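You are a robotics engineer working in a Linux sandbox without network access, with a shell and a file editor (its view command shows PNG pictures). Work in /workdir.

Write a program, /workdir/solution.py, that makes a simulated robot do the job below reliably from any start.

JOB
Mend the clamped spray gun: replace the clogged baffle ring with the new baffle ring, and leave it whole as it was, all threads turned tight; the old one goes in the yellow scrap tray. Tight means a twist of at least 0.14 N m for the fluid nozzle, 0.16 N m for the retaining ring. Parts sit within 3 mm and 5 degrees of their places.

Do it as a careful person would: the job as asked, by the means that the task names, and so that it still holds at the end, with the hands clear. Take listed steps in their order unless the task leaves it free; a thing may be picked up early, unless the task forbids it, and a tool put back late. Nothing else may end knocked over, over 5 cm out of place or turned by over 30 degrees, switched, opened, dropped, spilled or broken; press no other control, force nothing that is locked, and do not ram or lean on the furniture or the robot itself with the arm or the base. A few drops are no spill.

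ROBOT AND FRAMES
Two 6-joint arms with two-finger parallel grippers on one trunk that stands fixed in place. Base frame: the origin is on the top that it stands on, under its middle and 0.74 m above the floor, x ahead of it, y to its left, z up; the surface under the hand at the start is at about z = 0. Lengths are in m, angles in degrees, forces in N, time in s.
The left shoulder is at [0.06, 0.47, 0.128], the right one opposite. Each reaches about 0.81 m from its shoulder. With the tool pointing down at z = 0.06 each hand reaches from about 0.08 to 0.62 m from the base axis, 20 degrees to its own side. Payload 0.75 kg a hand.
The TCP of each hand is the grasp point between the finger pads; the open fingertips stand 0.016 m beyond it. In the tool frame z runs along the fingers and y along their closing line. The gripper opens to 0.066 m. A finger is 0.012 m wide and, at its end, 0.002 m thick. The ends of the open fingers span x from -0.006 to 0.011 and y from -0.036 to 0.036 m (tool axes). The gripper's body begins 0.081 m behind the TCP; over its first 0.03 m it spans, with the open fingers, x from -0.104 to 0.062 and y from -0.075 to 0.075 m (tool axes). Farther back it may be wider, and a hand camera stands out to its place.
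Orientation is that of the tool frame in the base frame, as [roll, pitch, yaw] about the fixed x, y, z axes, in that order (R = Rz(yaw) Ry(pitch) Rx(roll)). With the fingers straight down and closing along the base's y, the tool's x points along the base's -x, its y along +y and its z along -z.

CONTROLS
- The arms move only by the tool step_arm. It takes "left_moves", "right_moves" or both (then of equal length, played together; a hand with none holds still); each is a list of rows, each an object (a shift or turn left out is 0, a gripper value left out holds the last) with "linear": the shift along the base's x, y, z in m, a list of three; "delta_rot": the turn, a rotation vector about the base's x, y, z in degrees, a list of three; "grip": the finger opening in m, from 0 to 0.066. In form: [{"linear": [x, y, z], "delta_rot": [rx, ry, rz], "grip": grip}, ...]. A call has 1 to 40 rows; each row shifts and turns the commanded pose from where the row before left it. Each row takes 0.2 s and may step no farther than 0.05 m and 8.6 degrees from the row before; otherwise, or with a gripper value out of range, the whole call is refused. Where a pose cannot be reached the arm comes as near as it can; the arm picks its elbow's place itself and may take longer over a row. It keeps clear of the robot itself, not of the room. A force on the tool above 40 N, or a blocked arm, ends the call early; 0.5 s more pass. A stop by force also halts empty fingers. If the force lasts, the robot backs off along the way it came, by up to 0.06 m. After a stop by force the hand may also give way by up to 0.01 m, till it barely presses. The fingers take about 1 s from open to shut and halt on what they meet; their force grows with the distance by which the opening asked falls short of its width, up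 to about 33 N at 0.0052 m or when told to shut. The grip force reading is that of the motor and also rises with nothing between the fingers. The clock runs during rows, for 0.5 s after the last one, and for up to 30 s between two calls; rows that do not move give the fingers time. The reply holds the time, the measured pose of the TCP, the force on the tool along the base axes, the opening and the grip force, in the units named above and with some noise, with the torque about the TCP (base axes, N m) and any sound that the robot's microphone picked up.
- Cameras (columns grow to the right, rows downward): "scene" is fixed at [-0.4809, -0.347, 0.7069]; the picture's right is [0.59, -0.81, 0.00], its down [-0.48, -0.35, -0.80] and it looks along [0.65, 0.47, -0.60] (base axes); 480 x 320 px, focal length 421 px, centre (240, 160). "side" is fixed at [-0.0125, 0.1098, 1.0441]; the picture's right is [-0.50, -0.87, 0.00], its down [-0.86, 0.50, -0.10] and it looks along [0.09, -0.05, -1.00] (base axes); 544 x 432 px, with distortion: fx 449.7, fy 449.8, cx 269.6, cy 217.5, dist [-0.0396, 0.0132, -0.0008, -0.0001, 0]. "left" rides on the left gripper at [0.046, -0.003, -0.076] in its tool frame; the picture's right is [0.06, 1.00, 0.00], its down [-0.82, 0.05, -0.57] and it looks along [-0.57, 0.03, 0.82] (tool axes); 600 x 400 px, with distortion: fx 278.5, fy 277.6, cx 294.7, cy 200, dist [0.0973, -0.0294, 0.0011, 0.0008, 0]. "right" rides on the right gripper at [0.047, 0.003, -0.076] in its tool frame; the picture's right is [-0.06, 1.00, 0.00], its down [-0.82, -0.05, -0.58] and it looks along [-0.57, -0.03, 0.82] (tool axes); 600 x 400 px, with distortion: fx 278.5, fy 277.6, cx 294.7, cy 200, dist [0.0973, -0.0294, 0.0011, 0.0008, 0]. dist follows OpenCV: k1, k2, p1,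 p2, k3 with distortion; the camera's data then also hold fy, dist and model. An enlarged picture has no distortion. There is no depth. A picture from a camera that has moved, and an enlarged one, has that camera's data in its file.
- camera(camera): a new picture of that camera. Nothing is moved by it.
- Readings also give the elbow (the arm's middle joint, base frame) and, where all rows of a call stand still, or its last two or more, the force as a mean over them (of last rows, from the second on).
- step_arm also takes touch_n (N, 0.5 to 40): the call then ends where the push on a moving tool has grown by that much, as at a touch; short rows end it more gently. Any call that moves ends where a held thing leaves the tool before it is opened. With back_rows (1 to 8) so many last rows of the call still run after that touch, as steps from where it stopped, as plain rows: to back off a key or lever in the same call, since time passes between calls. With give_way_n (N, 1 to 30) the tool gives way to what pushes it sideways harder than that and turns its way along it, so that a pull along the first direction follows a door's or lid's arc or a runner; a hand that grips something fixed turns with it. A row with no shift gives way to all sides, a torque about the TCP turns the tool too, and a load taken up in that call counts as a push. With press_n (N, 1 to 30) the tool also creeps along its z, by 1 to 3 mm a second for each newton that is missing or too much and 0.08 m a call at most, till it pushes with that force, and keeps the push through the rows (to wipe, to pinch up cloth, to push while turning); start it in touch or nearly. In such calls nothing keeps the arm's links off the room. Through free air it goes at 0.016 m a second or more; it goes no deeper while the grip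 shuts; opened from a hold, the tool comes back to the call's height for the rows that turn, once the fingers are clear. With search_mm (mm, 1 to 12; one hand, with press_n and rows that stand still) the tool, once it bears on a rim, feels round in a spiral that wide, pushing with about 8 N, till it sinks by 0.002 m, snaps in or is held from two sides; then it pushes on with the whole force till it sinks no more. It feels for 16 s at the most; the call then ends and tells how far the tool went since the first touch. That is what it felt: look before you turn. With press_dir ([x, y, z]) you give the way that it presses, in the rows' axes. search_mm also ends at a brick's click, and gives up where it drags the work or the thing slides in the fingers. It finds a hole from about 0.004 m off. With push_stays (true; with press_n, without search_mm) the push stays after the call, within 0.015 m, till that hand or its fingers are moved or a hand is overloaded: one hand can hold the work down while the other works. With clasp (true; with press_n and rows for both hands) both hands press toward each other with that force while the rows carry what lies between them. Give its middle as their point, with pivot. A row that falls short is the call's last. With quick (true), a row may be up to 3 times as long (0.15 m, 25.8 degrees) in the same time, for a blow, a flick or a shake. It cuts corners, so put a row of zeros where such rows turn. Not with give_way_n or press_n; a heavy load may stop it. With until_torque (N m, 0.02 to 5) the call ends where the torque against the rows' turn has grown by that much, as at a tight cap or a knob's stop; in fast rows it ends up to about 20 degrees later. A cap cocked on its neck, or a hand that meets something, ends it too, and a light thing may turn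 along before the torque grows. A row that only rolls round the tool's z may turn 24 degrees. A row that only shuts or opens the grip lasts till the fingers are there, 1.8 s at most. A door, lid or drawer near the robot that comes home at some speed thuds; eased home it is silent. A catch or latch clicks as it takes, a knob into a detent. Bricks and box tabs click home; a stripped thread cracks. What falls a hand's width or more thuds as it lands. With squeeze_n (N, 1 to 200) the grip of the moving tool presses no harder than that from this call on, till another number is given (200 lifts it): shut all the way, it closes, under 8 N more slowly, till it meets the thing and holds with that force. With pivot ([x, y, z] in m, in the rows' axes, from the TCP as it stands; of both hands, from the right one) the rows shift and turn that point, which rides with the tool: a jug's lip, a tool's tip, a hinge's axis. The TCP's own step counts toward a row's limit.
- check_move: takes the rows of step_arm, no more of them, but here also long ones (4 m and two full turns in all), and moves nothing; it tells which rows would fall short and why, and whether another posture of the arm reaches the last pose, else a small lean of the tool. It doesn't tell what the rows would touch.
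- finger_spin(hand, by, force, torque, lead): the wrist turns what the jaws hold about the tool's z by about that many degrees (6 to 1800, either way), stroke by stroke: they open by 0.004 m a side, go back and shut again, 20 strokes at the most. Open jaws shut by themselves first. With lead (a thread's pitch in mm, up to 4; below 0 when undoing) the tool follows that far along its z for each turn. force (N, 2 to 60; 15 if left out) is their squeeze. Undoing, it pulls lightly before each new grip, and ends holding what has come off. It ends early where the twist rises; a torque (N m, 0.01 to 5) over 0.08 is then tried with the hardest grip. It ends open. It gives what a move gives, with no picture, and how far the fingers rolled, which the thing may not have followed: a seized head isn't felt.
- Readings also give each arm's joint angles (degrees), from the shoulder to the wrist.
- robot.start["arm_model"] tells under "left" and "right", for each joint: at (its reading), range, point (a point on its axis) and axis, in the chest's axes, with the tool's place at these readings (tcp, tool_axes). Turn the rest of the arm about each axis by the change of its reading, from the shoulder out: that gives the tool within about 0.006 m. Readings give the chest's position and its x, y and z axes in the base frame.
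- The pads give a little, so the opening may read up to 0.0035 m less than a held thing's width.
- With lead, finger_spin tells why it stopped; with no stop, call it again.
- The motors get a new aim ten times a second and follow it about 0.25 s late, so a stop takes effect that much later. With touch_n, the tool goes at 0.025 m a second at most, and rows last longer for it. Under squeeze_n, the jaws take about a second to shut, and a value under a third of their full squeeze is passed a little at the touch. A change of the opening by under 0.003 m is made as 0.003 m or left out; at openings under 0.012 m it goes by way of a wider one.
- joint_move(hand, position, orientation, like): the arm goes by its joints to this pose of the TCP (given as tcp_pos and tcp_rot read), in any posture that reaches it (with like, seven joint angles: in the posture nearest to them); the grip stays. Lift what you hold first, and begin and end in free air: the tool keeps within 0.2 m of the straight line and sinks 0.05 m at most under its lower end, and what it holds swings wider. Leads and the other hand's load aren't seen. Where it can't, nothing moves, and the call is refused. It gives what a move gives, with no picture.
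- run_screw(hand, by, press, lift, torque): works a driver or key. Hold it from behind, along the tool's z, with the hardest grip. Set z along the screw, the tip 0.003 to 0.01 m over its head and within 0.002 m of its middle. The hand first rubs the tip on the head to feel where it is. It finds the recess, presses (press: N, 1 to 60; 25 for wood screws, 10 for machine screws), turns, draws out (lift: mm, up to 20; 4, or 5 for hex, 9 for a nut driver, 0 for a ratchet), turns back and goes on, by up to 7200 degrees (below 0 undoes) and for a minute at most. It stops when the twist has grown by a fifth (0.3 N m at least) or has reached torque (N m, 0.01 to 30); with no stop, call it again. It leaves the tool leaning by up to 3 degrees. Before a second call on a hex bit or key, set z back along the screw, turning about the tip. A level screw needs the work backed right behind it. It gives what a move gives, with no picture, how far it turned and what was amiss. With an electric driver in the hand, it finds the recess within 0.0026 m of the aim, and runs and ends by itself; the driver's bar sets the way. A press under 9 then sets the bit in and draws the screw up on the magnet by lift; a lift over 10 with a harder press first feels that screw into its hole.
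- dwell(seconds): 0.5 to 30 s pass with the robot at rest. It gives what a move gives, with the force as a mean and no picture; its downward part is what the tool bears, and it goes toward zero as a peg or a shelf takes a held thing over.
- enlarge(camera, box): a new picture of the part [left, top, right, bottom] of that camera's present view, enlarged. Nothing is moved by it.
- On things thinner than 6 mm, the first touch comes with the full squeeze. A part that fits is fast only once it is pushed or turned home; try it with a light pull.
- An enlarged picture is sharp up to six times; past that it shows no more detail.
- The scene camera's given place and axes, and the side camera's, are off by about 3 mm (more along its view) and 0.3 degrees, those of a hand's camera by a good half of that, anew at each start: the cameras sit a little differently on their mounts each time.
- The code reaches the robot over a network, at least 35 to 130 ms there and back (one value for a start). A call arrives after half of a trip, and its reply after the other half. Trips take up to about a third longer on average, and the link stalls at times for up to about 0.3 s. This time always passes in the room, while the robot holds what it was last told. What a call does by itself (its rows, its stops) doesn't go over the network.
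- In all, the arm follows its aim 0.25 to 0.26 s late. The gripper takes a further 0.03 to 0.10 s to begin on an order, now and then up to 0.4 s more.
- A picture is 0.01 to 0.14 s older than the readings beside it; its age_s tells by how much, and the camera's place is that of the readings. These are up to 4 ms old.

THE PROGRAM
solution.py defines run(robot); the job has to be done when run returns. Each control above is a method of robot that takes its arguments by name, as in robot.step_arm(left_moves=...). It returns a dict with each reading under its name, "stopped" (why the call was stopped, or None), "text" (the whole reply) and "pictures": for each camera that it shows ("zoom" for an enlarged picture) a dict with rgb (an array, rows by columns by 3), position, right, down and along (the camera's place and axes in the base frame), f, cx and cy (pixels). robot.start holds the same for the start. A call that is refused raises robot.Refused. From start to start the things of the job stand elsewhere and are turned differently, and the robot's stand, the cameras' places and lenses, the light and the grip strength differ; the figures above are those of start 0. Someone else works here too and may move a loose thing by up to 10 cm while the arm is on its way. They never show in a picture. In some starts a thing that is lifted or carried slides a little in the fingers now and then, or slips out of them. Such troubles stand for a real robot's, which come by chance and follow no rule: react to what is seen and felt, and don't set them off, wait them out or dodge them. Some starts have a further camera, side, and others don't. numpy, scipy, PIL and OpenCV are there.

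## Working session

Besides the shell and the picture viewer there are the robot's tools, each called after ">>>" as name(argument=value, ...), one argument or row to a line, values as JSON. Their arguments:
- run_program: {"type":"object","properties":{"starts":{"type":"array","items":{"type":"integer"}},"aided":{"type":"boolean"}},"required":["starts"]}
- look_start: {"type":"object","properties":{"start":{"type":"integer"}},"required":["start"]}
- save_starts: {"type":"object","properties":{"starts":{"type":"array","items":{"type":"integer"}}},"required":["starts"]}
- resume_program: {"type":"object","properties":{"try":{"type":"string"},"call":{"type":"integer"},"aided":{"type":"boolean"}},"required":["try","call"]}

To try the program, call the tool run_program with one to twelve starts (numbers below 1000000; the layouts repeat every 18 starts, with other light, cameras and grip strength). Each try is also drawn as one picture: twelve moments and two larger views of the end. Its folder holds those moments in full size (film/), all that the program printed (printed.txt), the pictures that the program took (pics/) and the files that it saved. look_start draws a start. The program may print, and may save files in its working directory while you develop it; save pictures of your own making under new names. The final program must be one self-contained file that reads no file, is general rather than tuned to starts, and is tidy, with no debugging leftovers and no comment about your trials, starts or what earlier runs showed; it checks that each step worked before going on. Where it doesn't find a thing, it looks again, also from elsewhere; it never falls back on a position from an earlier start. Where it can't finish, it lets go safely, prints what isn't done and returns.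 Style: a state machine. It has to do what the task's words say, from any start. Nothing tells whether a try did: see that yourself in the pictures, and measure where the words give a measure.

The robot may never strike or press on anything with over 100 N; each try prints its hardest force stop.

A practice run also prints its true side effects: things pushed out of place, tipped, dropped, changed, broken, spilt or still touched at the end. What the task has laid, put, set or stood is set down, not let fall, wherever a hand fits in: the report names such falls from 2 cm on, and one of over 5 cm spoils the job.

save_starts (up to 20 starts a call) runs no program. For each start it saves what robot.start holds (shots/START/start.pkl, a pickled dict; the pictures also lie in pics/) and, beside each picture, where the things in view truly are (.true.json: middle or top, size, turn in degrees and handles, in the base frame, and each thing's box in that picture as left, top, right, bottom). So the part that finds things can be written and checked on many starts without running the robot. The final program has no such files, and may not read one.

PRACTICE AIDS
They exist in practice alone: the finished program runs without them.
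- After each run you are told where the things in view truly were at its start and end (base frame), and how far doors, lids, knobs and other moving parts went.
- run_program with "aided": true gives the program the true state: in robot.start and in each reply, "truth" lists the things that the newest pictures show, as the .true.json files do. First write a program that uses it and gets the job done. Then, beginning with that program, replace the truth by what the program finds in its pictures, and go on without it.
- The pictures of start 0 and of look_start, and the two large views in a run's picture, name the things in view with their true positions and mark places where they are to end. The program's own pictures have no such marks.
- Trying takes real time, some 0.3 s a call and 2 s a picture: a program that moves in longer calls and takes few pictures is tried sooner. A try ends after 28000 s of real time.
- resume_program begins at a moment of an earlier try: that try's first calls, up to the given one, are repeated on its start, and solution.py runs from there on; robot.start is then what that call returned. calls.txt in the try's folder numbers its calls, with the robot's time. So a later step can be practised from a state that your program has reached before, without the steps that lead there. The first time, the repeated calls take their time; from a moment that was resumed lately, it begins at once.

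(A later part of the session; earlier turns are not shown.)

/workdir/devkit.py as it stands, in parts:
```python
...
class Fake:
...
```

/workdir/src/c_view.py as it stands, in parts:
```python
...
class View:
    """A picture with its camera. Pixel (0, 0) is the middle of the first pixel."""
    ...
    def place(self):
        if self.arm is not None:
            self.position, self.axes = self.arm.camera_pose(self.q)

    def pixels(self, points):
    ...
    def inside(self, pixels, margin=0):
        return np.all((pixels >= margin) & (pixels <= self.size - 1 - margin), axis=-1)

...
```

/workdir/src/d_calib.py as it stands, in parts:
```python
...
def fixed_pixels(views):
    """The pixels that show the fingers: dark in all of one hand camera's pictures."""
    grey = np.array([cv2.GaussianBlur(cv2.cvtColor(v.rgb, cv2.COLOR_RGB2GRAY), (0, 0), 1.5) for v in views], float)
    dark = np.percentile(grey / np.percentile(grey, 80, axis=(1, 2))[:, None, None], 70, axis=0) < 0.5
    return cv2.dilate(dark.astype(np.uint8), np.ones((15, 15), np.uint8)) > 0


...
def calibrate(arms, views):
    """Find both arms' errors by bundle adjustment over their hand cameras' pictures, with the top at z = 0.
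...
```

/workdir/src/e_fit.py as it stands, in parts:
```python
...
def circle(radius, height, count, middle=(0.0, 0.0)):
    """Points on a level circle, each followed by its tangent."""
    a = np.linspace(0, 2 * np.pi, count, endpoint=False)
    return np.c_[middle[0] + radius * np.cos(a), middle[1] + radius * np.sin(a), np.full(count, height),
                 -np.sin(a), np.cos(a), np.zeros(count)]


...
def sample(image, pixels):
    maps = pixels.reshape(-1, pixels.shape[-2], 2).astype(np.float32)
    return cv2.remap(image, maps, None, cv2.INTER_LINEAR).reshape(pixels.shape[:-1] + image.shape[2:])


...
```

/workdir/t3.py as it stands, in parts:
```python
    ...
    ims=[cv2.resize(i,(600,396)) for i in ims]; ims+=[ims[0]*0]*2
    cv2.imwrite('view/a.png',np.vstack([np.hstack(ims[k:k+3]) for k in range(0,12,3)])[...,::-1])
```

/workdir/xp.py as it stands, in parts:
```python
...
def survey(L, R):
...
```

>>> run_program(
  starts=[12,13,14,15,16,17],
  aided=true,
)

```text
start 12: the program ran to its end; ended at 59 s after 54 calls; force stops 0; side effects: none; picture: runs/016_start12/film.png
truly, at the start (base frame, m): new baffle ring middle [0.084, 0.194, 0.017], turned -80.0 degrees; air cap middle [0.179, 0.04, 0.155], turned -90.0 degrees; retaining ring middle [0.179, 0.04, 0.136], turned -90.0 degrees; scrap top [0.106, -0.204, 0.004], turned -82.0 degrees; spray gun leaflet middle [0.396, 0.062, 0.133], turned -98.0 degrees; clamped spray gun middle [0.179, 0.01, 0.068], turned -90.0 degrees; yellow scrap tray middle [0.106, -0.204, 0.015], turned -82.0 degrees; gun parts board middle [0.104, 0.245, 0.014], turned -119.0 degrees
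truly, at the end (base frame, m): new baffle ring middle [0.084, 0.194, 0.017], turned -80.0 degrees; air cap middle [0.179, 0.04, 0.155], turned -90.0 degrees; retaining ring middle [0.179, 0.04, 0.136], turned -90.0 degrees; scrap top [0.106, -0.204, 0.004], turned -82.0 degrees; gun parts board middle [0.104, 0.245, 0.014], turned -119.0 degrees; spray gun leaflet middle [0.396, 0.062, 0.133], turned -98.0 degrees; clamped spray gun middle [0.179, 0.01, 0.068], turned -90.0 degrees; yellow scrap tray middle [0.106, -0.204, 0.015], turned -82.0 degrees

start 13: the program ran to its end; ended at 61 s after 54 calls; force stops 0; side effects: none; picture: runs/016_start13/film.png
truly, at the start (base frame, m): new baffle ring middle [0.017, 0.227, 0.014], turned -109.0 degrees; air cap middle [0.129, 0.04, 0.155], turned -90.0 degrees; retaining ring middle [0.129, 0.04, 0.136], turned -90.0 degrees; scrap top [0.03, -0.196, 0.004], turned -110.0 degrees; spray gun leaflet middle [0.346, 0.035, 0.133], turned -94.0 degrees; gun parts board middle [0.107, 0.211, 0.014], turned -96.0 degrees; lacquer bottle middle [0.129, -0.71, 0.02], turned -180.0 degrees; clamped spray gun middle [0.129, 0.01, 0.068], turned -90.0 degrees
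truly, at the end (base frame, m): new baffle ring middle [0.017, 0.227, 0.014], turned -109.0 degrees; air cap middle [0.129, 0.04, 0.155], turned -90.0 degrees; retaining ring middle [0.129, 0.04, 0.136], turned -90.0 degrees; scrap top [0.03, -0.196, 0.004], turned -110.0 degrees; gun parts board middle [0.107, 0.211, 0.014], turned -96.0 degrees; spray gun leaflet middle [0.346, 0.035, 0.133], turned -94.0 degrees; clamped spray gun middle [0.129, 0.01, 0.068], turned -90.0 degrees; yellow scrap tray middle [0.03, -0.196, 0.015], turned -110.0 degrees

start 14: the program ran to its end; ended at 64 s after 54 calls; force stops 0; side effects: none; picture: runs/016_start14/film.png
truly, at the start (base frame, m): new baffle ring middle [0.159, 0.184, 0.017], turned 112.0 degrees; air cap middle [0.179, 0.04, 0.155], turned -90.0 degrees; retaining ring middle [0.179, 0.04, 0.136], turned -90.0 degrees; scrap top [0.14, -0.238, 0.004], turned -58.0 degrees; spray gun leaflet middle [0.353, 0.052, 0.133], turned -91.0 degrees; clamped spray gun middle [0.179, 0.01, 0.068], turned -90.0 degrees; gun parts board middle [0.129, 0.24, 0.014], turned -74.0 degrees; lacquer bottle middle [0.179, -0.71, 0.02], turned -180.0 degrees; yellow scrap tray middle [0.14, -0.238, 0.015], turned -58.0 degrees; red touch-up bottle middle [0.079, -0.7, 0.02], turned -180.0 degrees
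truly, at the end (base frame, m): new baffle ring middle [0.159, 0.184, 0.017], turned 112.0 degrees; air cap middle [0.179, 0.04, 0.155], turned -90.0 degrees; retaining ring middle [0.179, 0.04, 0.136], turned -90.0 degrees; scrap top [0.14, -0.238, 0.004], turned -58.0 degrees; gun parts board middle [0.129, 0.24, 0.014], turned -74.0 degrees; spray gun leaflet middle [0.353, 0.052, 0.133], turned -91.0 degrees; yellow scrap tray middle [0.14, -0.238, 0.015], turned -58.0 degrees; clamped spray gun middle [0.179, 0.01, 0.068], turned -90.0 degrees

start 15: the program ran to its end; ended at 59 s after 54 calls; force stops 0; side effects: none; picture: runs/016_start15/film.png
truly, at the start (base frame, m): new baffle ring middle [0.08, 0.283, 0.014], turned -31.0 degrees; air cap middle [0.179, 0.04, 0.155], turned -90.0 degrees; retaining ring middle [0.179, 0.04, 0.136], turned -90.0 degrees; scrap top [0.118, -0.202, 0.004], turned -94.0 degrees; spray gun leaflet middle [0.394, 0.061, 0.133], turned -96.0 degrees; gun parts board middle [0.163, 0.24, 0.014], turned -102.0 degrees; clamped spray gun middle [0.179, 0.01, 0.068], turned -90.0 degrees; lacquer bottle middle [0.179, -0.71, 0.02], turned -180.0 degrees; red touch-up bottle middle [0.079, -0.7, 0.02], turned -180.0 degrees
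truly, at the end (base frame, m): new baffle ring middle [0.08, 0.283, 0.014], turned -31.0 degrees; air cap middle [0.179, 0.04, 0.155], turned -90.0 degrees; retaining ring middle [0.179, 0.04, 0.136], turned -90.0 degrees; scrap top [0.118, -0.202, 0.004], turned -94.0 degrees; gun parts board middle [0.163, 0.24, 0.014], turned -102.0 degrees; spray gun leaflet middle [0.394, 0.061, 0.133], turned -96.0 degrees; clamped spray gun middle [0.179, 0.01, 0.068], turned -90.0 degrees; yellow scrap tray middle [0.118, -0.202, 0.015], turned -94.0 degrees

start 16: the program ran to its end; ended at 59 s after 54 calls; force stops 0; side effects: none; picture: runs/016_start16/film.png
truly, at the start (base frame, m): new baffle ring middle [0.123, 0.255, 0.017], turned -20.0 degrees; air cap middle [0.129, -0.01, 0.155], turned -90.0 degrees; retaining ring middle [0.129, -0.01, 0.136], turned -90.0 degrees; scrap top [0.035, -0.237, 0.004], turned -82.0 degrees; spray gun leaflet middle [0.306, -0.036, 0.133], turned -93.0 degrees; clamped spray gun middle [0.129, -0.04, 0.068], turned -90.0 degrees; gun parts board middle [0.077, 0.203, 0.014], turned -99.0 degrees; yellow scrap tray middle [0.035, -0.237, 0.015], turned -82.0 degrees
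truly, at the end (base frame, m): new baffle ring middle [0.123, 0.255, 0.017], turned -20.0 degrees; air cap middle [0.129, -0.01, 0.155], turned -90.0 degrees; retaining ring middle [0.129, -0.01, 0.136], turned -90.0 degrees; scrap top [0.035, -0.237, 0.004], turned -82.0 degrees; gun parts board middle [0.077, 0.203, 0.014], turned -99.0 degrees; spray gun leaflet middle [0.306, -0.036, 0.133], turned -93.0 degrees; yellow scrap tray middle [0.035, -0.237, 0.015], turned -82.0 degrees; clamped spray gun middle [0.129, -0.04, 0.068], turned -90.0 degrees

start 17: the program ran to its end; ended at 63 s after 54 calls; force stops 0; side effects: none; picture: runs/016_start17/film.png
truly, at the start (base frame, m): new baffle ring middle [0.021, 0.295, 0.017], turned -113.0 degrees; air cap middle [0.129, 0.04, 0.155], turned -90.0 degrees; retaining ring middle [0.129, 0.04, 0.136], turned -90.0 degrees; scrap top [0.043, -0.196, 0.004], turned -99.0 degrees; spray gun leaflet middle [0.318, 0.016, 0.133], turned -90.0 degrees; gun parts board middle [0.094, 0.245, 0.014], turned -94.0 degrees
truly, at the end (base frame, m): new baffle ring middle [0.021, 0.295, 0.017], turned -113.0 degrees; air cap middle [0.129, 0.04, 0.155], turned -90.0 degrees; retaining ring middle [0.129, 0.04, 0.136], turned -90.0 degrees; scrap top [0.043, -0.196, 0.004], turned -99.0 degrees; gun parts board middle [0.094, 0.245, 0.014], turned -94.0 degrees; spray gun leaflet middle [0.318, 0.016, 0.133], turned -90.0 degrees; clamped spray gun middle [0.129, 0.01, 0.068], turned -90.0 degrees; yellow scrap tray middle [0.043, -0.196, 0.015], turned -99.0 degrees
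```

```bash
cd /workdir; cat > surv.py <<'EOF'
from xp import *
import glob
def load(i, cal=True):
    f=sorted(glob.glob(f'/workdir/runs/01[56]_start{i}/survey.pkl'))[-1]
    start,out=pickle.load(open(f,'rb')); rb=Fake(start); arms={n:Arm(rb,n) for n in ('left','right')}
    views=[View(dict(arms[o['arm']].lens,rgb=cv2.imdecode(o['rgb'],1)),arms[o['arm']],o['q']) for o in out]
    c=f'/workdir/cache/cal{i}.pkl'
    if not os.path.exists(c):
        t=time.time(); cloud,seen=calibrate(list(arms.values()),views); print(i,'cal %.1fs'%(time.time()-t),len(cloud),seen)
        pickle.dump((cloud,[a.errors for a in arms.values()]),open(c,'wb'))
    cloud,E=pickle.load(open(c,'rb'))
    for a,e in zip(arms.values(),E): a.errors=e
    for v in views: v.place()
    return arms['left'],arms['right'],views,cloud,{t['name']:t for t in start['truth']}
if __name__=='__main__':
    os.makedirs('/workdir/cache',exist_ok=True)
    for i in map(int,sys.argv[1:]): load(i)
EOF
grep -l "leant\|hardest\|reach" runs/01[56]_start*/notes.txt; (OMP_NUM_THREADS=1 python3 surv.py 0 1 2 3 4 5 6 7 8 & OMP_NUM_THREADS=1 python3 surv.py 9 10 11 12 13 14 15 16 17; wait)
```

```text
9 cal 7.1s 2888 [513 563 364 444 425 316 280 224 371 522 445 304 604 431 515 475 203 254 235 176 263 292 310 221 133]
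10 cal 6.1s 3562 [411 494 459 548 425 332 236 216 356 363 453 397 508 421 473 359 553 503 562 486 581 622 603 616 486]
11 cal 5.9s 3242 [483 539 525 453 388 257 236 165 290 445 328 361 429 312 317 421 583 481 531 357 382 525 594 554 523]
12 cal 6.5s 3211 [510 571 478 524 409 351 222 193 332 500 458 367 469 497 524 459 292 283 316 310 476 382 447 413 263]
13 cal 5.7s 3103 [473 576 606 551 472 360 238 161 385 474 244 252 473 405 457 379 392 416 440 283 311 431 477 479 390]
14 cal 5.9s 3138 [263 421 355 518 439 268 163 220 332 343 342 216 343 358 405 212 466 472 379 418 538 389 612 544 368]
15 cal 5.5s 2235 [194 330 351 366 311 273 100 118 263 334 225 163 185 222 270 141 280 214 303 230 365 357 333 365 292]
16 cal 5.3s 2864 [462 491 399 287 310 271 239 179 309 478 392 361 468 366 320 517 354 321 331 190 311 328 316 415 384]
17 cal 5.8s 2626 [326 417 428 381 370 249 172 140 283 363 258 194 238 289 314 273 344 317 449 272 340 445 422 483 463]
0 cal 5.6s 3157 [404 549 346 529 455 338 209 228 339 455 427 294 475 391 504 349 465 274 279 349 498 306 474 453 373]
1 cal 6.5s 2737 [476 523 617 531 413 377 278 200 415 577 429 377 491 489 438 416 157 122 231 165 263 349 225 211  84]
2 cal 6.5s 2859 [334 428 514 518 391 389 198 274 415 444 403 330 406 380 564 283 259 245 275 236 454 396 366 356 230]
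3 cal 5.7s 2250 [363 343 373 358 353 280 196 177 286 341 252 300 289 337 272 335 164 113 198 180 294 302 233 245 131]
4 cal 6.0s 3646 [472 526 436 592 438 368 229 192 357 382 375 314 432 435 518 376 620 538 455 474 696 484 809 685 444]
5 cal 6.1s 2760 [290 501 444 516 397 307 145 174 322 361 292 173 287 285 355 205 324 290 284 247 326 329 436 407 311]
6 cal 6.7s 1678 [130 306 293 308 212 203  82  41 194 251 118  98 153 137 232 111 135 163 258 208 299 295 263 185 115]
7 cal 6.1s 2776 [503 614 463 517 420 356 215 176 387 482 402 298 448 389 337 460 205 236 267 221 246 253 309 238 158]
8 cal 5.7s 2409 [413 514 458 351 436 325 285 181 337 436 253 302 381 316 339 345 186 232 280 227 270 341 287 184 141]
```

```bash
cd /workdir; cat > t9.py <<'EOF'
from surv import *
import warnings; warnings.simplefilter('ignore')
ims=[]
for i in range(18):
    L,R,views,cloud,T=load(i)
    hid={a:fixed_pixels([v for v in views if v.arm is a]) for a in (L,R)}
    xs=np.arange(0.34,-0.10,-0.00125); ys=np.arange(0.40,0.02,-0.00125)
    G=np.stack(np.meshgrid(xs,ys,[0.012],indexing='ij'),-1)[:,:,0]
    st=[]
    for v in views:
        if v.arm is not L: continue
        u=v.pixels(G); im=sample(v.rgb,u).astype(np.float32); ok=v.inside(u,2)&(sample(hid[v.arm].astype(np.float32),u)<0.1)
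        im[~ok]=np.nan; st.append(im)
    m=np.nan_to_num(np.nanmedian(st,0)).astype(np.uint8).copy()
    for p in cloud[cloud[:,2]>0.03]:
        cv2.circle(m,(int((0.40-p[1])/0.00125),int((0.34-p[0])/0.00125)),1,(255,0,0) if p[2]<0.12 else (0,0,255),-1)
    cv2.circle(m,(int((0.40-0.47)/0.00125),int((0.34-0.06)/0.00125)),int(0.22/0.00125),(0,255,0),1)
    cv2.putText(m,str(i),(5,20),0,0.7,(255,255,255),2); ims.append(m)
cv2.imwrite('view/a.png',np.vstack([np.hstack(ims[k:k+6]) for k in range(0,18,6)])[...,::-1])
EOF
python3 t9.py
```

```text
(no output)
```

View /workdir/view/a.png

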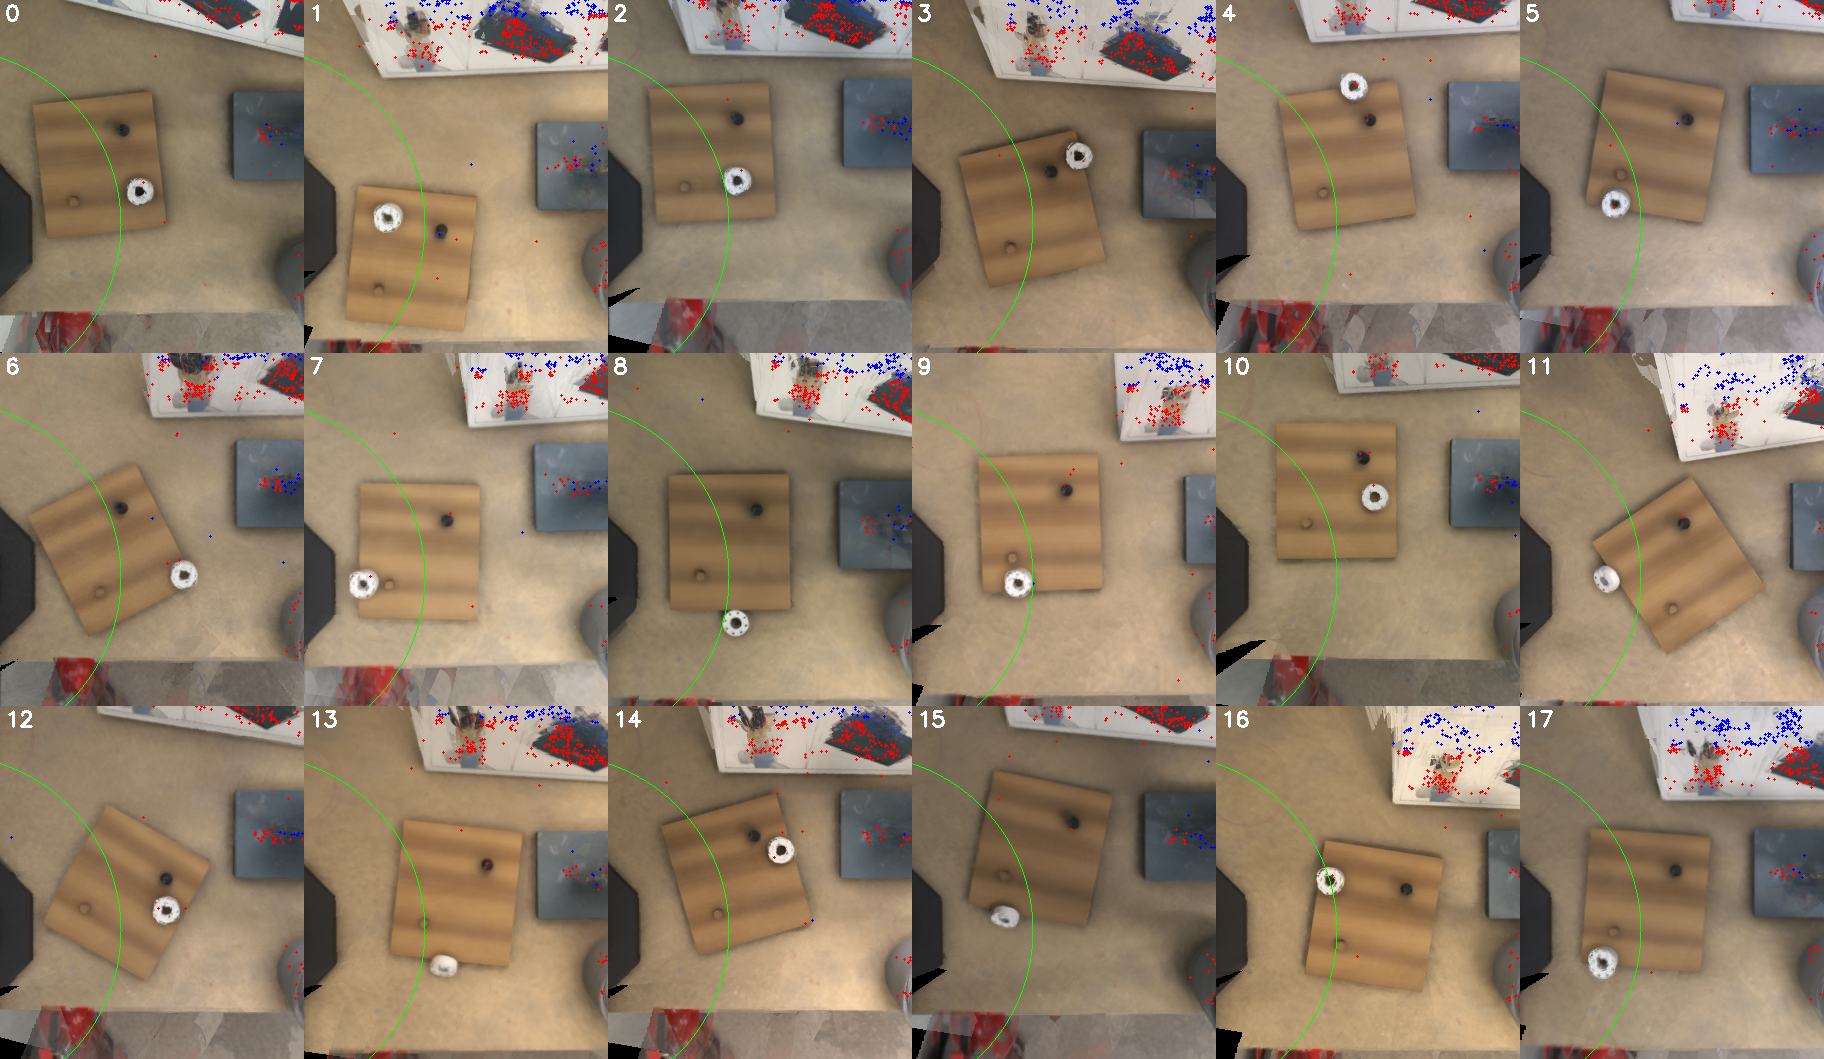

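```bash
cd /workdir; ls; wc -l src/*.py *.py; cat src/a_head.py src/b_arm.py
```

```text
__pycache__
an1.py
ba.py
cache
chk1.py
dev.py
dev_survey.py
devkit.py
fit1.py
geo.py
montage.py
pics
plot.py
prof.py
runs
shots
solution.py
src
start0
state16.pkl
surv.py
t1.py
t2.py
t3.py
t4.py
t5.py
t6.py
t7.py
t8.py
t9.py
topd.py
view
xp.py
   71 src/a_head.py
  286 src/b_arm.py
   64 src/c_view.py
  142 src/d_calib.py
  179 src/e_fit.py
   47 src/f_parts.py
   19 an1.py
  100 ba.py
   29 chk1.py
   30 dev.py
   16 dev_survey.py
   32 devkit.py
   56 fit1.py
   46 geo.py
   13 montage.py
   15 plot.py
   48 prof.py
   16 solution.py
   17 surv.py
    9 t1.py
   12 t2.py
   33 t3.py
    5 t4.py
   14 t5.py
   21 t6.py
   10 t7.py
    8 t8.py
   19 t9.py
   19 topd.py
   65 xp.py
 1441 total
"""Mend the clamped spray gun: change its baffle ring and put the nose together again."""
import cv2
import numpy as np
import scipy.sparse as sparse
from scipy.spatial.transform import Rotation

UP = np.array([0.0, 0.0, 1.0])
MM = 0.001


class Trouble(Exception):
    """The job cannot go on."""


class Setback(Exception):
    """A step did not work, but may after a fresh look."""


# ---------------------------------------------------------------- geometry

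def turn(vector):
    return Rotation.from_rotvec(vector).as_matrix()


def turn_of(matrix):
    return Rotation.from_matrix(matrix).as_rotvec()


def unit(v):
    return v / np.linalg.norm(v, axis=-1, keepdims=True)


def nearest_rotation(matrix):
    u, _, v = np.linalg.svd(matrix)
    return u @ v


def cross_matrix(v):
    return np.cross(np.eye(3), v[..., None, :])


def wrap(angle, period=360.0):
    return (angle + period / 2) % period - period / 2


def heading(degrees):
    return np.array([np.cos(np.radians(degrees)), np.sin(np.radians(degrees)), 0.0])


def angle_between(a, b):
    return float(np.degrees(np.arctan2(np.linalg.norm(np.cross(a, b)), np.dot(a, b))))


def swing(a, b):
    """The shortest rotation that takes direction a to direction b."""
    axis = np.cross(a, b)
    size = np.linalg.norm(axis)
    return np.eye(3) if size < 1e-9 else turn(axis / size * np.radians(angle_between(a, b)))


def pointing_down(yaw):
    """Tool axes with the fingers straight down and the hand camera looking toward that heading."""
    return turn(UP * np.radians(yaw)) @ np.diag([-1.0, 1.0, -1.0])


def yaw_of(axes):
    return float(np.degrees(np.arctan2(-axes[0, 1], axes[1, 1])))


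def at(xy, z):
    return np.array([xy[0], xy[1], z], float)


# ---------------------------------------------------------------- the arms

class Arm:
    """One arm: its kinematics, what calibration adds to them, and motion that allows for joint friction.

    `q` are the joint readings, `pose()` is where the tool truly is and `aim` is what the motors were
    last told. `slack` tells where each aim lies within the band in which friction holds its joint still.
    """

    JOINTS = [0, 1, 3, 4, 5, 6]
    ROW_SHIFT, ROW_TURN = 0.03, 7.0
    ELBOW_ROOM = 0.03       # how far an elbow may stand out sideways beyond its shoulder

    def __init__(self, robot, name):
        self.robot, self.name = robot, name
        model = robot.start['arm_model'][name]
        chest = np.array(robot.start['chest position'])
        self.q_home = np.radians(model['at'])[self.JOINTS]
        self.limits = np.radians(model['range'])[self.JOINTS]
        self.points = np.array(model['point'])[self.JOINTS] + chest
        self.axes = unit(np.array(model['axis'])[self.JOINTS])
        self.home = np.array(model['tcp']) + chest, nearest_rotation(np.array(model['tool_axes']).T)
        picture = self.lens = robot.start['pictures'][name]
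        self.mount = (self.home[1].T @ (picture['position'] - self.home[0]), self.home[1].T @ camera_axes(picture))
        self.errors = np.zeros(14)      # joint offsets, camera shift and turn, sag of shoulder and elbow
        self.bias = np.zeros(6)
        self.q = self.q_home.copy()
        self.read(robot.start)
        self.lose_aim()

    # -- kinematics

    def chain(self, q):
        """Tool position and axes, and each joint's point and axis, at these angles."""
        rot, shift, points, axes = np.eye(3), np.zeros(3), [], []
        for point, axis, joint in zip(self.points, self.axes, turn(self.axes * (q - self.q_home)[:, None])):
            points.append(rot @ point + shift)
            axes.append(rot @ axis)
            shift = shift + rot @ (point - joint @ point)
            rot = rot @ joint
        return rot @ self.home[0] + shift, rot @ self.home[1], np.array(points), np.array(axes)

    def inverse(self, position, axes, q):
        q = q.copy()
        for _ in range(40):
            p, r, points, joint_axes = self.chain(q)
            miss = np.r_[position - p, turn_of(axes @ r.T)]
            if np.abs(miss).max() < 1e-6:
                return q
            jac = np.vstack([np.cross(joint_axes, p - points).T, joint_axes.T])
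            step = np.linalg.solve(jac.T @ jac + 1e-7 * np.eye(6), jac.T @ miss)
            q += step * min(1.0, 0.4 / np.abs(step).max())
        return None

    def load(self, q):
        """Rough gravity torques on the shoulder and the elbow."""
        p, r, points, axes = self.chain(q)
        masses = np.array([1.0, 0.3, 0.8, 0.4, 0.8])
        places = np.array([(points[1] + points[2]) / 2, points[2], points[3], points[4], p - 0.12 * r[:, 2]])
        return np.array([-9.81 * masses[k:] @ np.cross(places[k:] - points[j], UP) @ axes[j] for j, k in ((1, 0), (2, 2))])

    def true_angles(self, q):
        return q + self.errors[:6] + np.r_[0, self.errors[12:] * self.load(q), 0, 0, 0]

    def pose(self, q=None):
        return self.chain(self.true_angles(self.q if q is None else q))[:2]

    def camera_pose(self, q):
        p, r = self.pose(q)
        return p + r @ (self.mount[0] + self.errors[6:9]), r @ turn(self.errors[9:12]) @ self.mount[1]

    def angles_for(self, position, axes, near):
        """The readings at which the tool truly has this pose, or None where it is out of reach."""
        true = self.inverse(position, axes, self.true_angles(near))
        if true is None:
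            return None
        q = true - (self.true_angles(true) - true)
        margin = np.radians([3, 3, 3, 3, 1.5, 3])
        return q if np.all((q > self.limits[:, 0] + margin) & (q < self.limits[:, 1] - margin)) else None

    def friction(self, q):
        """How far each joint hangs beyond its aim, and half the width of the band in which it sticks."""
        shoulder, elbow = self.load(q)
        return (np.radians([0, 0.14 * shoulder, 0.06 * elbow, 0, 0, 0]) + self.bias,
                np.radians([0.12, 0.5 + 0.05 * abs(shoulder), 0.5, 0.15, 0.3, 0.15]))

    # -- talking to the robot

    def read(self, reply):
        self.reply = reply
        guess = np.radians(reply[self.name + '_joint angles'])[self.JOINTS]
        axes = Rotation.from_euler('xyz', reply[self.name + '_tcp_rot'], degrees=True).as_matrix()
        exact = self.inverse(np.array(reply[self.name + '_tcp_pos']), axes, guess)
        self.q = guess if exact is None or np.abs(exact - guess).max() > 0.01 else (exact + guess) / 2
        self.opening = reply[self.name + '_opening']

    def lose_aim(self):
        """After a stop the motors' aim is only known to be near the arm."""
        self.aim, self.slack, self.aim_known = self.q - self.friction(self.q)[0], np.zeros(6), False

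    def fix_aim(self):
        """In free air: give the motors an aim that is known exactly."""
        if not self.aim_known:
            p, r = self.chain(self.aim)[:2]
            self.read(self.robot.joint_move(hand=self.name, position=p.tolist(), like=self.reply[self.name + '_joint angles'],
                                            orientation=Rotation.from_matrix(r).as_euler('xyz', degrees=True).tolist()))
            self.aim_known = not self.reply['stopped']
            self.track(True)

    def track(self, free):
        hang, band = self.friction(self.q)
        lead = self.aim + hang - self.q
        self.slack = np.clip(lead, -1.4 * band, 1.4 * band)
        if free:
            self.bias = np.clip(self.bias - (lead - self.slack), -0.02, 0.02)

    def send(self, aims, grip=None, free=True, row_turn=8.0):
        """Take the motors' aim through these joint angles. `free`: nothing touches the hand."""
        before, (p0, r0), rows = self.aim, self.chain(self.aim)[:2], []
        for aim in aims:
            p, r = self.chain(aim)[:2]
            count = 1 + int(max(np.linalg.norm(p - p0) / 0.045, np.degrees(np.linalg.norm(turn_of(r @ r0.T))) / row_turn))
            for q in np.linspace(before, aim, count + 1)[1:]:
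                p, r = self.chain(q)[:2]
                rows.append({'linear': (p - p0).tolist(), 'delta_rot': np.degrees(turn_of(r @ r0.T)).tolist()})
                p0, r0 = p, r
            before = aim
        if grip is not None:
            rows[0]['grip'] = float(grip)
        for first in range(0, len(rows), 40):
            self.step(rows[first:first + 40])
        self.aim = np.array(aims[-1])
        self.track(free)

    def step(self, rows):
        self.read(self.robot.step_arm(**{self.name + '_moves': rows}))
        if self.reply['stopped']:
            self.lose_aim()
            raise Setback('the %s arm was stopped: %s' % (self.name, self.reply['stopped']))

    # -- motion

    def bearing(self, position):
        """The heading from the shoulder to a place."""
        return float(np.degrees(np.arctan2(*(position - self.points[0])[1::-1])))

    def roll_of(self, position, axes):
        """How far the last joint is from the middle of its range in a pose."""
        return wrap(yaw_of(axes) - self.bearing(position))

    def elbow_out(self, q):
        """How far the elbow stands out sideways beyond the room that it is given."""
        shoulder = self.points[0, 1]
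        return np.sign(shoulder) * (self.chain(q)[2][2, 1] - shoulder) - self.ELBOW_ROOM

    def leaning(self, position, axes, near):
        """Angles for this pose, with the hand leaning away from the shoulder as far as the elbow needs it."""
        hinge = unit(np.cross(UP, position - self.points[0]))
        for degrees in np.arange(0, 40, 1.5):
            q = self.angles_for(position, turn(hinge * np.radians(degrees)) @ axes, near)
            if q is None or self.elbow_out(q) <= 0:
                break
        return q

    def line(self, poses, step, may_lean):
        """Joint angles along straight lines through these true poses, or None if one is out of reach."""
        (p0, r0), q, path = self.pose(), self.q, []
        for p1, r1 in poses:
            spin = self.roll_of(p1, r1) - self.roll_of(p0, r0) + wrap(self.bearing(p1) - self.bearing(p0))
            lean = turn_of(r1 @ (turn(UP * np.radians(spin)) @ r0).T)
            count = np.ceil(max(np.linalg.norm(p1 - p0) / step, 1,
                                np.hypot(spin, np.degrees(np.linalg.norm(lean))) / self.ROW_TURN))
            for t in np.arange(1, count + 1) / count:
                axes = turn(t * lean) @ turn(UP * np.radians(t * spin)) @ r0
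                q = (self.leaning if may_lean else self.angles_for)(p0 + t * (p1 - p0), axes, q)
                if q is None:
                    return None
                path.append(q)
            p0, r0 = p1, r1
        return path

    def follow(self, path, grip=None, free=True):
        """Lead each joint along the path by its friction, so that the tool itself keeps to the path."""
        aims, before, slack = [], self.q, self.slack
        for q in path:
            hang, band = self.friction(q)
            slack = np.clip(slack + 6 * (q - before), -band, band)
            if not aims:
                aims.append(before - self.friction(before)[0] + slack)
            aims.append(q - hang + slack)
            before = q
        self.send(aims, grip, free)

    def move(self, *poses, step=ROW_SHIFT, grip=None, free=True, may_lean=False):
        path = self.line(poses, step, may_lean)
        if path is None:
            raise Setback('the %s arm cannot reach %s' % (self.name, np.round(poses[-1][0], 3)))
        self.follow(path, grip, free)

    def travel(self, position, axes, height, grip=None):
        """Go up to that height, over to the place on a way that bends round the mast, and down to the pose."""
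        self.fix_aim()
        p, r = self.pose()
        start, end = at(p, max(p[2], height)), at(position, max(position[2], height))
        bend = at(unit(unit(p[:2]) + unit(position[:2])) * (np.hypot(*p[:2]) + np.hypot(*position[:2])) / 2, (start[2] + end[2]) / 2)
        half_way = pointing_down(self.bearing(bend) + (self.roll_of(p, r) + self.roll_of(position, axes)) / 2)
        poses = [(start, r), (bend, half_way)] if np.linalg.norm(end - start) > 0.05 else [(start, r)]
        self.move(*poses, (end, axes), (position, axes), grip=grip, may_lean=True)

    def miss(self, position, axes):
        p, r = self.pose()
        return position - p, np.degrees(turn_of(axes @ r.T))

    def settle(self, position, axes, across=0.5 * MM, along=1.0 * MM, degrees=0.7, tries=14):
        """Nudge the joints till the tool is that near to the pose. The allowance widens with each nudge."""
        for attempt in range(tries + 1):
            shift, twist = self.miss(position, axes)
            depth = shift @ axes[:, 2]
            excess = max(np.linalg.norm(shift - depth * axes[:, 2]) / across, abs(depth) / along,
                         np.linalg.norm(twist) / degrees)
            if excess < 1 + max(0, attempt - 5) / 8 or attempt == tries:
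                return excess < 2.5
            p, r, points, joint_axes = self.chain(self.true_angles(self.q))
            weights = np.r_[[1 / across] * 2, 1 / along, [1 / np.radians(degrees)] * 3]
            jac = np.vstack([r.T @ np.cross(joint_axes, p - points).T, joint_axes.T]) * weights[:, None]
            wanted = np.r_[r.T @ shift, np.radians(twist)] * weights
            step = self.fewest_joints(jac, wanted)
            hang, band = self.friction(self.q + step)
            aim = self.q + step - hang + np.where(step == 0, 0.5 * self.slack, np.sign(step) * band)
            aim += np.where(step * self.slack > 0, np.sign(step) * np.maximum(np.abs(self.slack) - band, 0), 0)
            count = int(np.abs(aim - self.aim).max() / np.radians(1.0)) + 1
            self.send(np.linspace(self.aim, aim, count + 1)[1:])

    @staticmethod
    def fewest_joints(jac, wanted):
        """A correction that leaves alone the joints it can do without, since a joint that slips, jumps."""
        used = list(range(6))
        while len(used) > 1:
            trials = [[j for j in used if j != out] for out in used]
            rests = [np.linalg.norm(wanted - jac[:, t] @ np.linalg.lstsq(jac[:, t], wanted, rcond=None)[0]) for t in trials]
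            if min(rests) > 0.55:
                break
            used = trials[int(np.argmin(rests))]
        step = np.zeros(6)
        step[used] = np.linalg.lstsq(jac[:, used], wanted, rcond=None)[0]
        return step

    def relax(self, free=True):
        """Set the aim so that no joint pulls either way."""
        self.send([self.q - self.friction(self.q)[0]], free=free)

    def grip(self, opening):
        self.step([{'grip': float(opening)}])
        self.track(False)

    def roll(self, degrees, row_turn=20.0):
        """Turn the last joint alone, counter-clockwise as seen from above."""
        change = np.eye(6)[5] * np.radians(degrees) * np.sign(self.chain(self.q)[3][5] @ UP)
        self.send([self.aim + change], free=False, row_turn=row_turn + 0.1)

    def twist(self):
        """The torque with which something resists a clockwise turn of the hand."""
        return float(np.array(self.reply[self.name + '_wrist_torque']) @ -self.chain(self.q)[1][:, 2])

    # -- the hand camera

    def look(self, box=None):
        """A picture from the hand camera, or an enlarged part of it, placed where the camera truly is."""
        if box is None:
            picture = self.robot.camera(camera=self.name)['pictures'][self.name]
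        else:
            picture = self.robot.enlarge(camera=self.name, box=box)['pictures']['zoom']
        axes = camera_axes(picture) @ self.mount[1].T
        q = self.inverse(picture['position'] - axes @ self.mount[0], axes, self.q)
        return View(picture, self, self.q if q is None else q)

    def look_closely(self, point, radius):
        """An enlarged picture of all that is within that radius of a point, or None if it is out of view."""
        view = View(self.lens, self, self.q)
        middle = view.pixels(point)
        half = np.array([1.5, 1.0]) * radius * view.focal[0] / np.linalg.norm(point - view.position)
        if not view.inside(middle, 10):
            return None
        return self.look([int(v) for v in (*np.maximum(middle - half, 0), *np.minimum(middle + half, view.size))])
```

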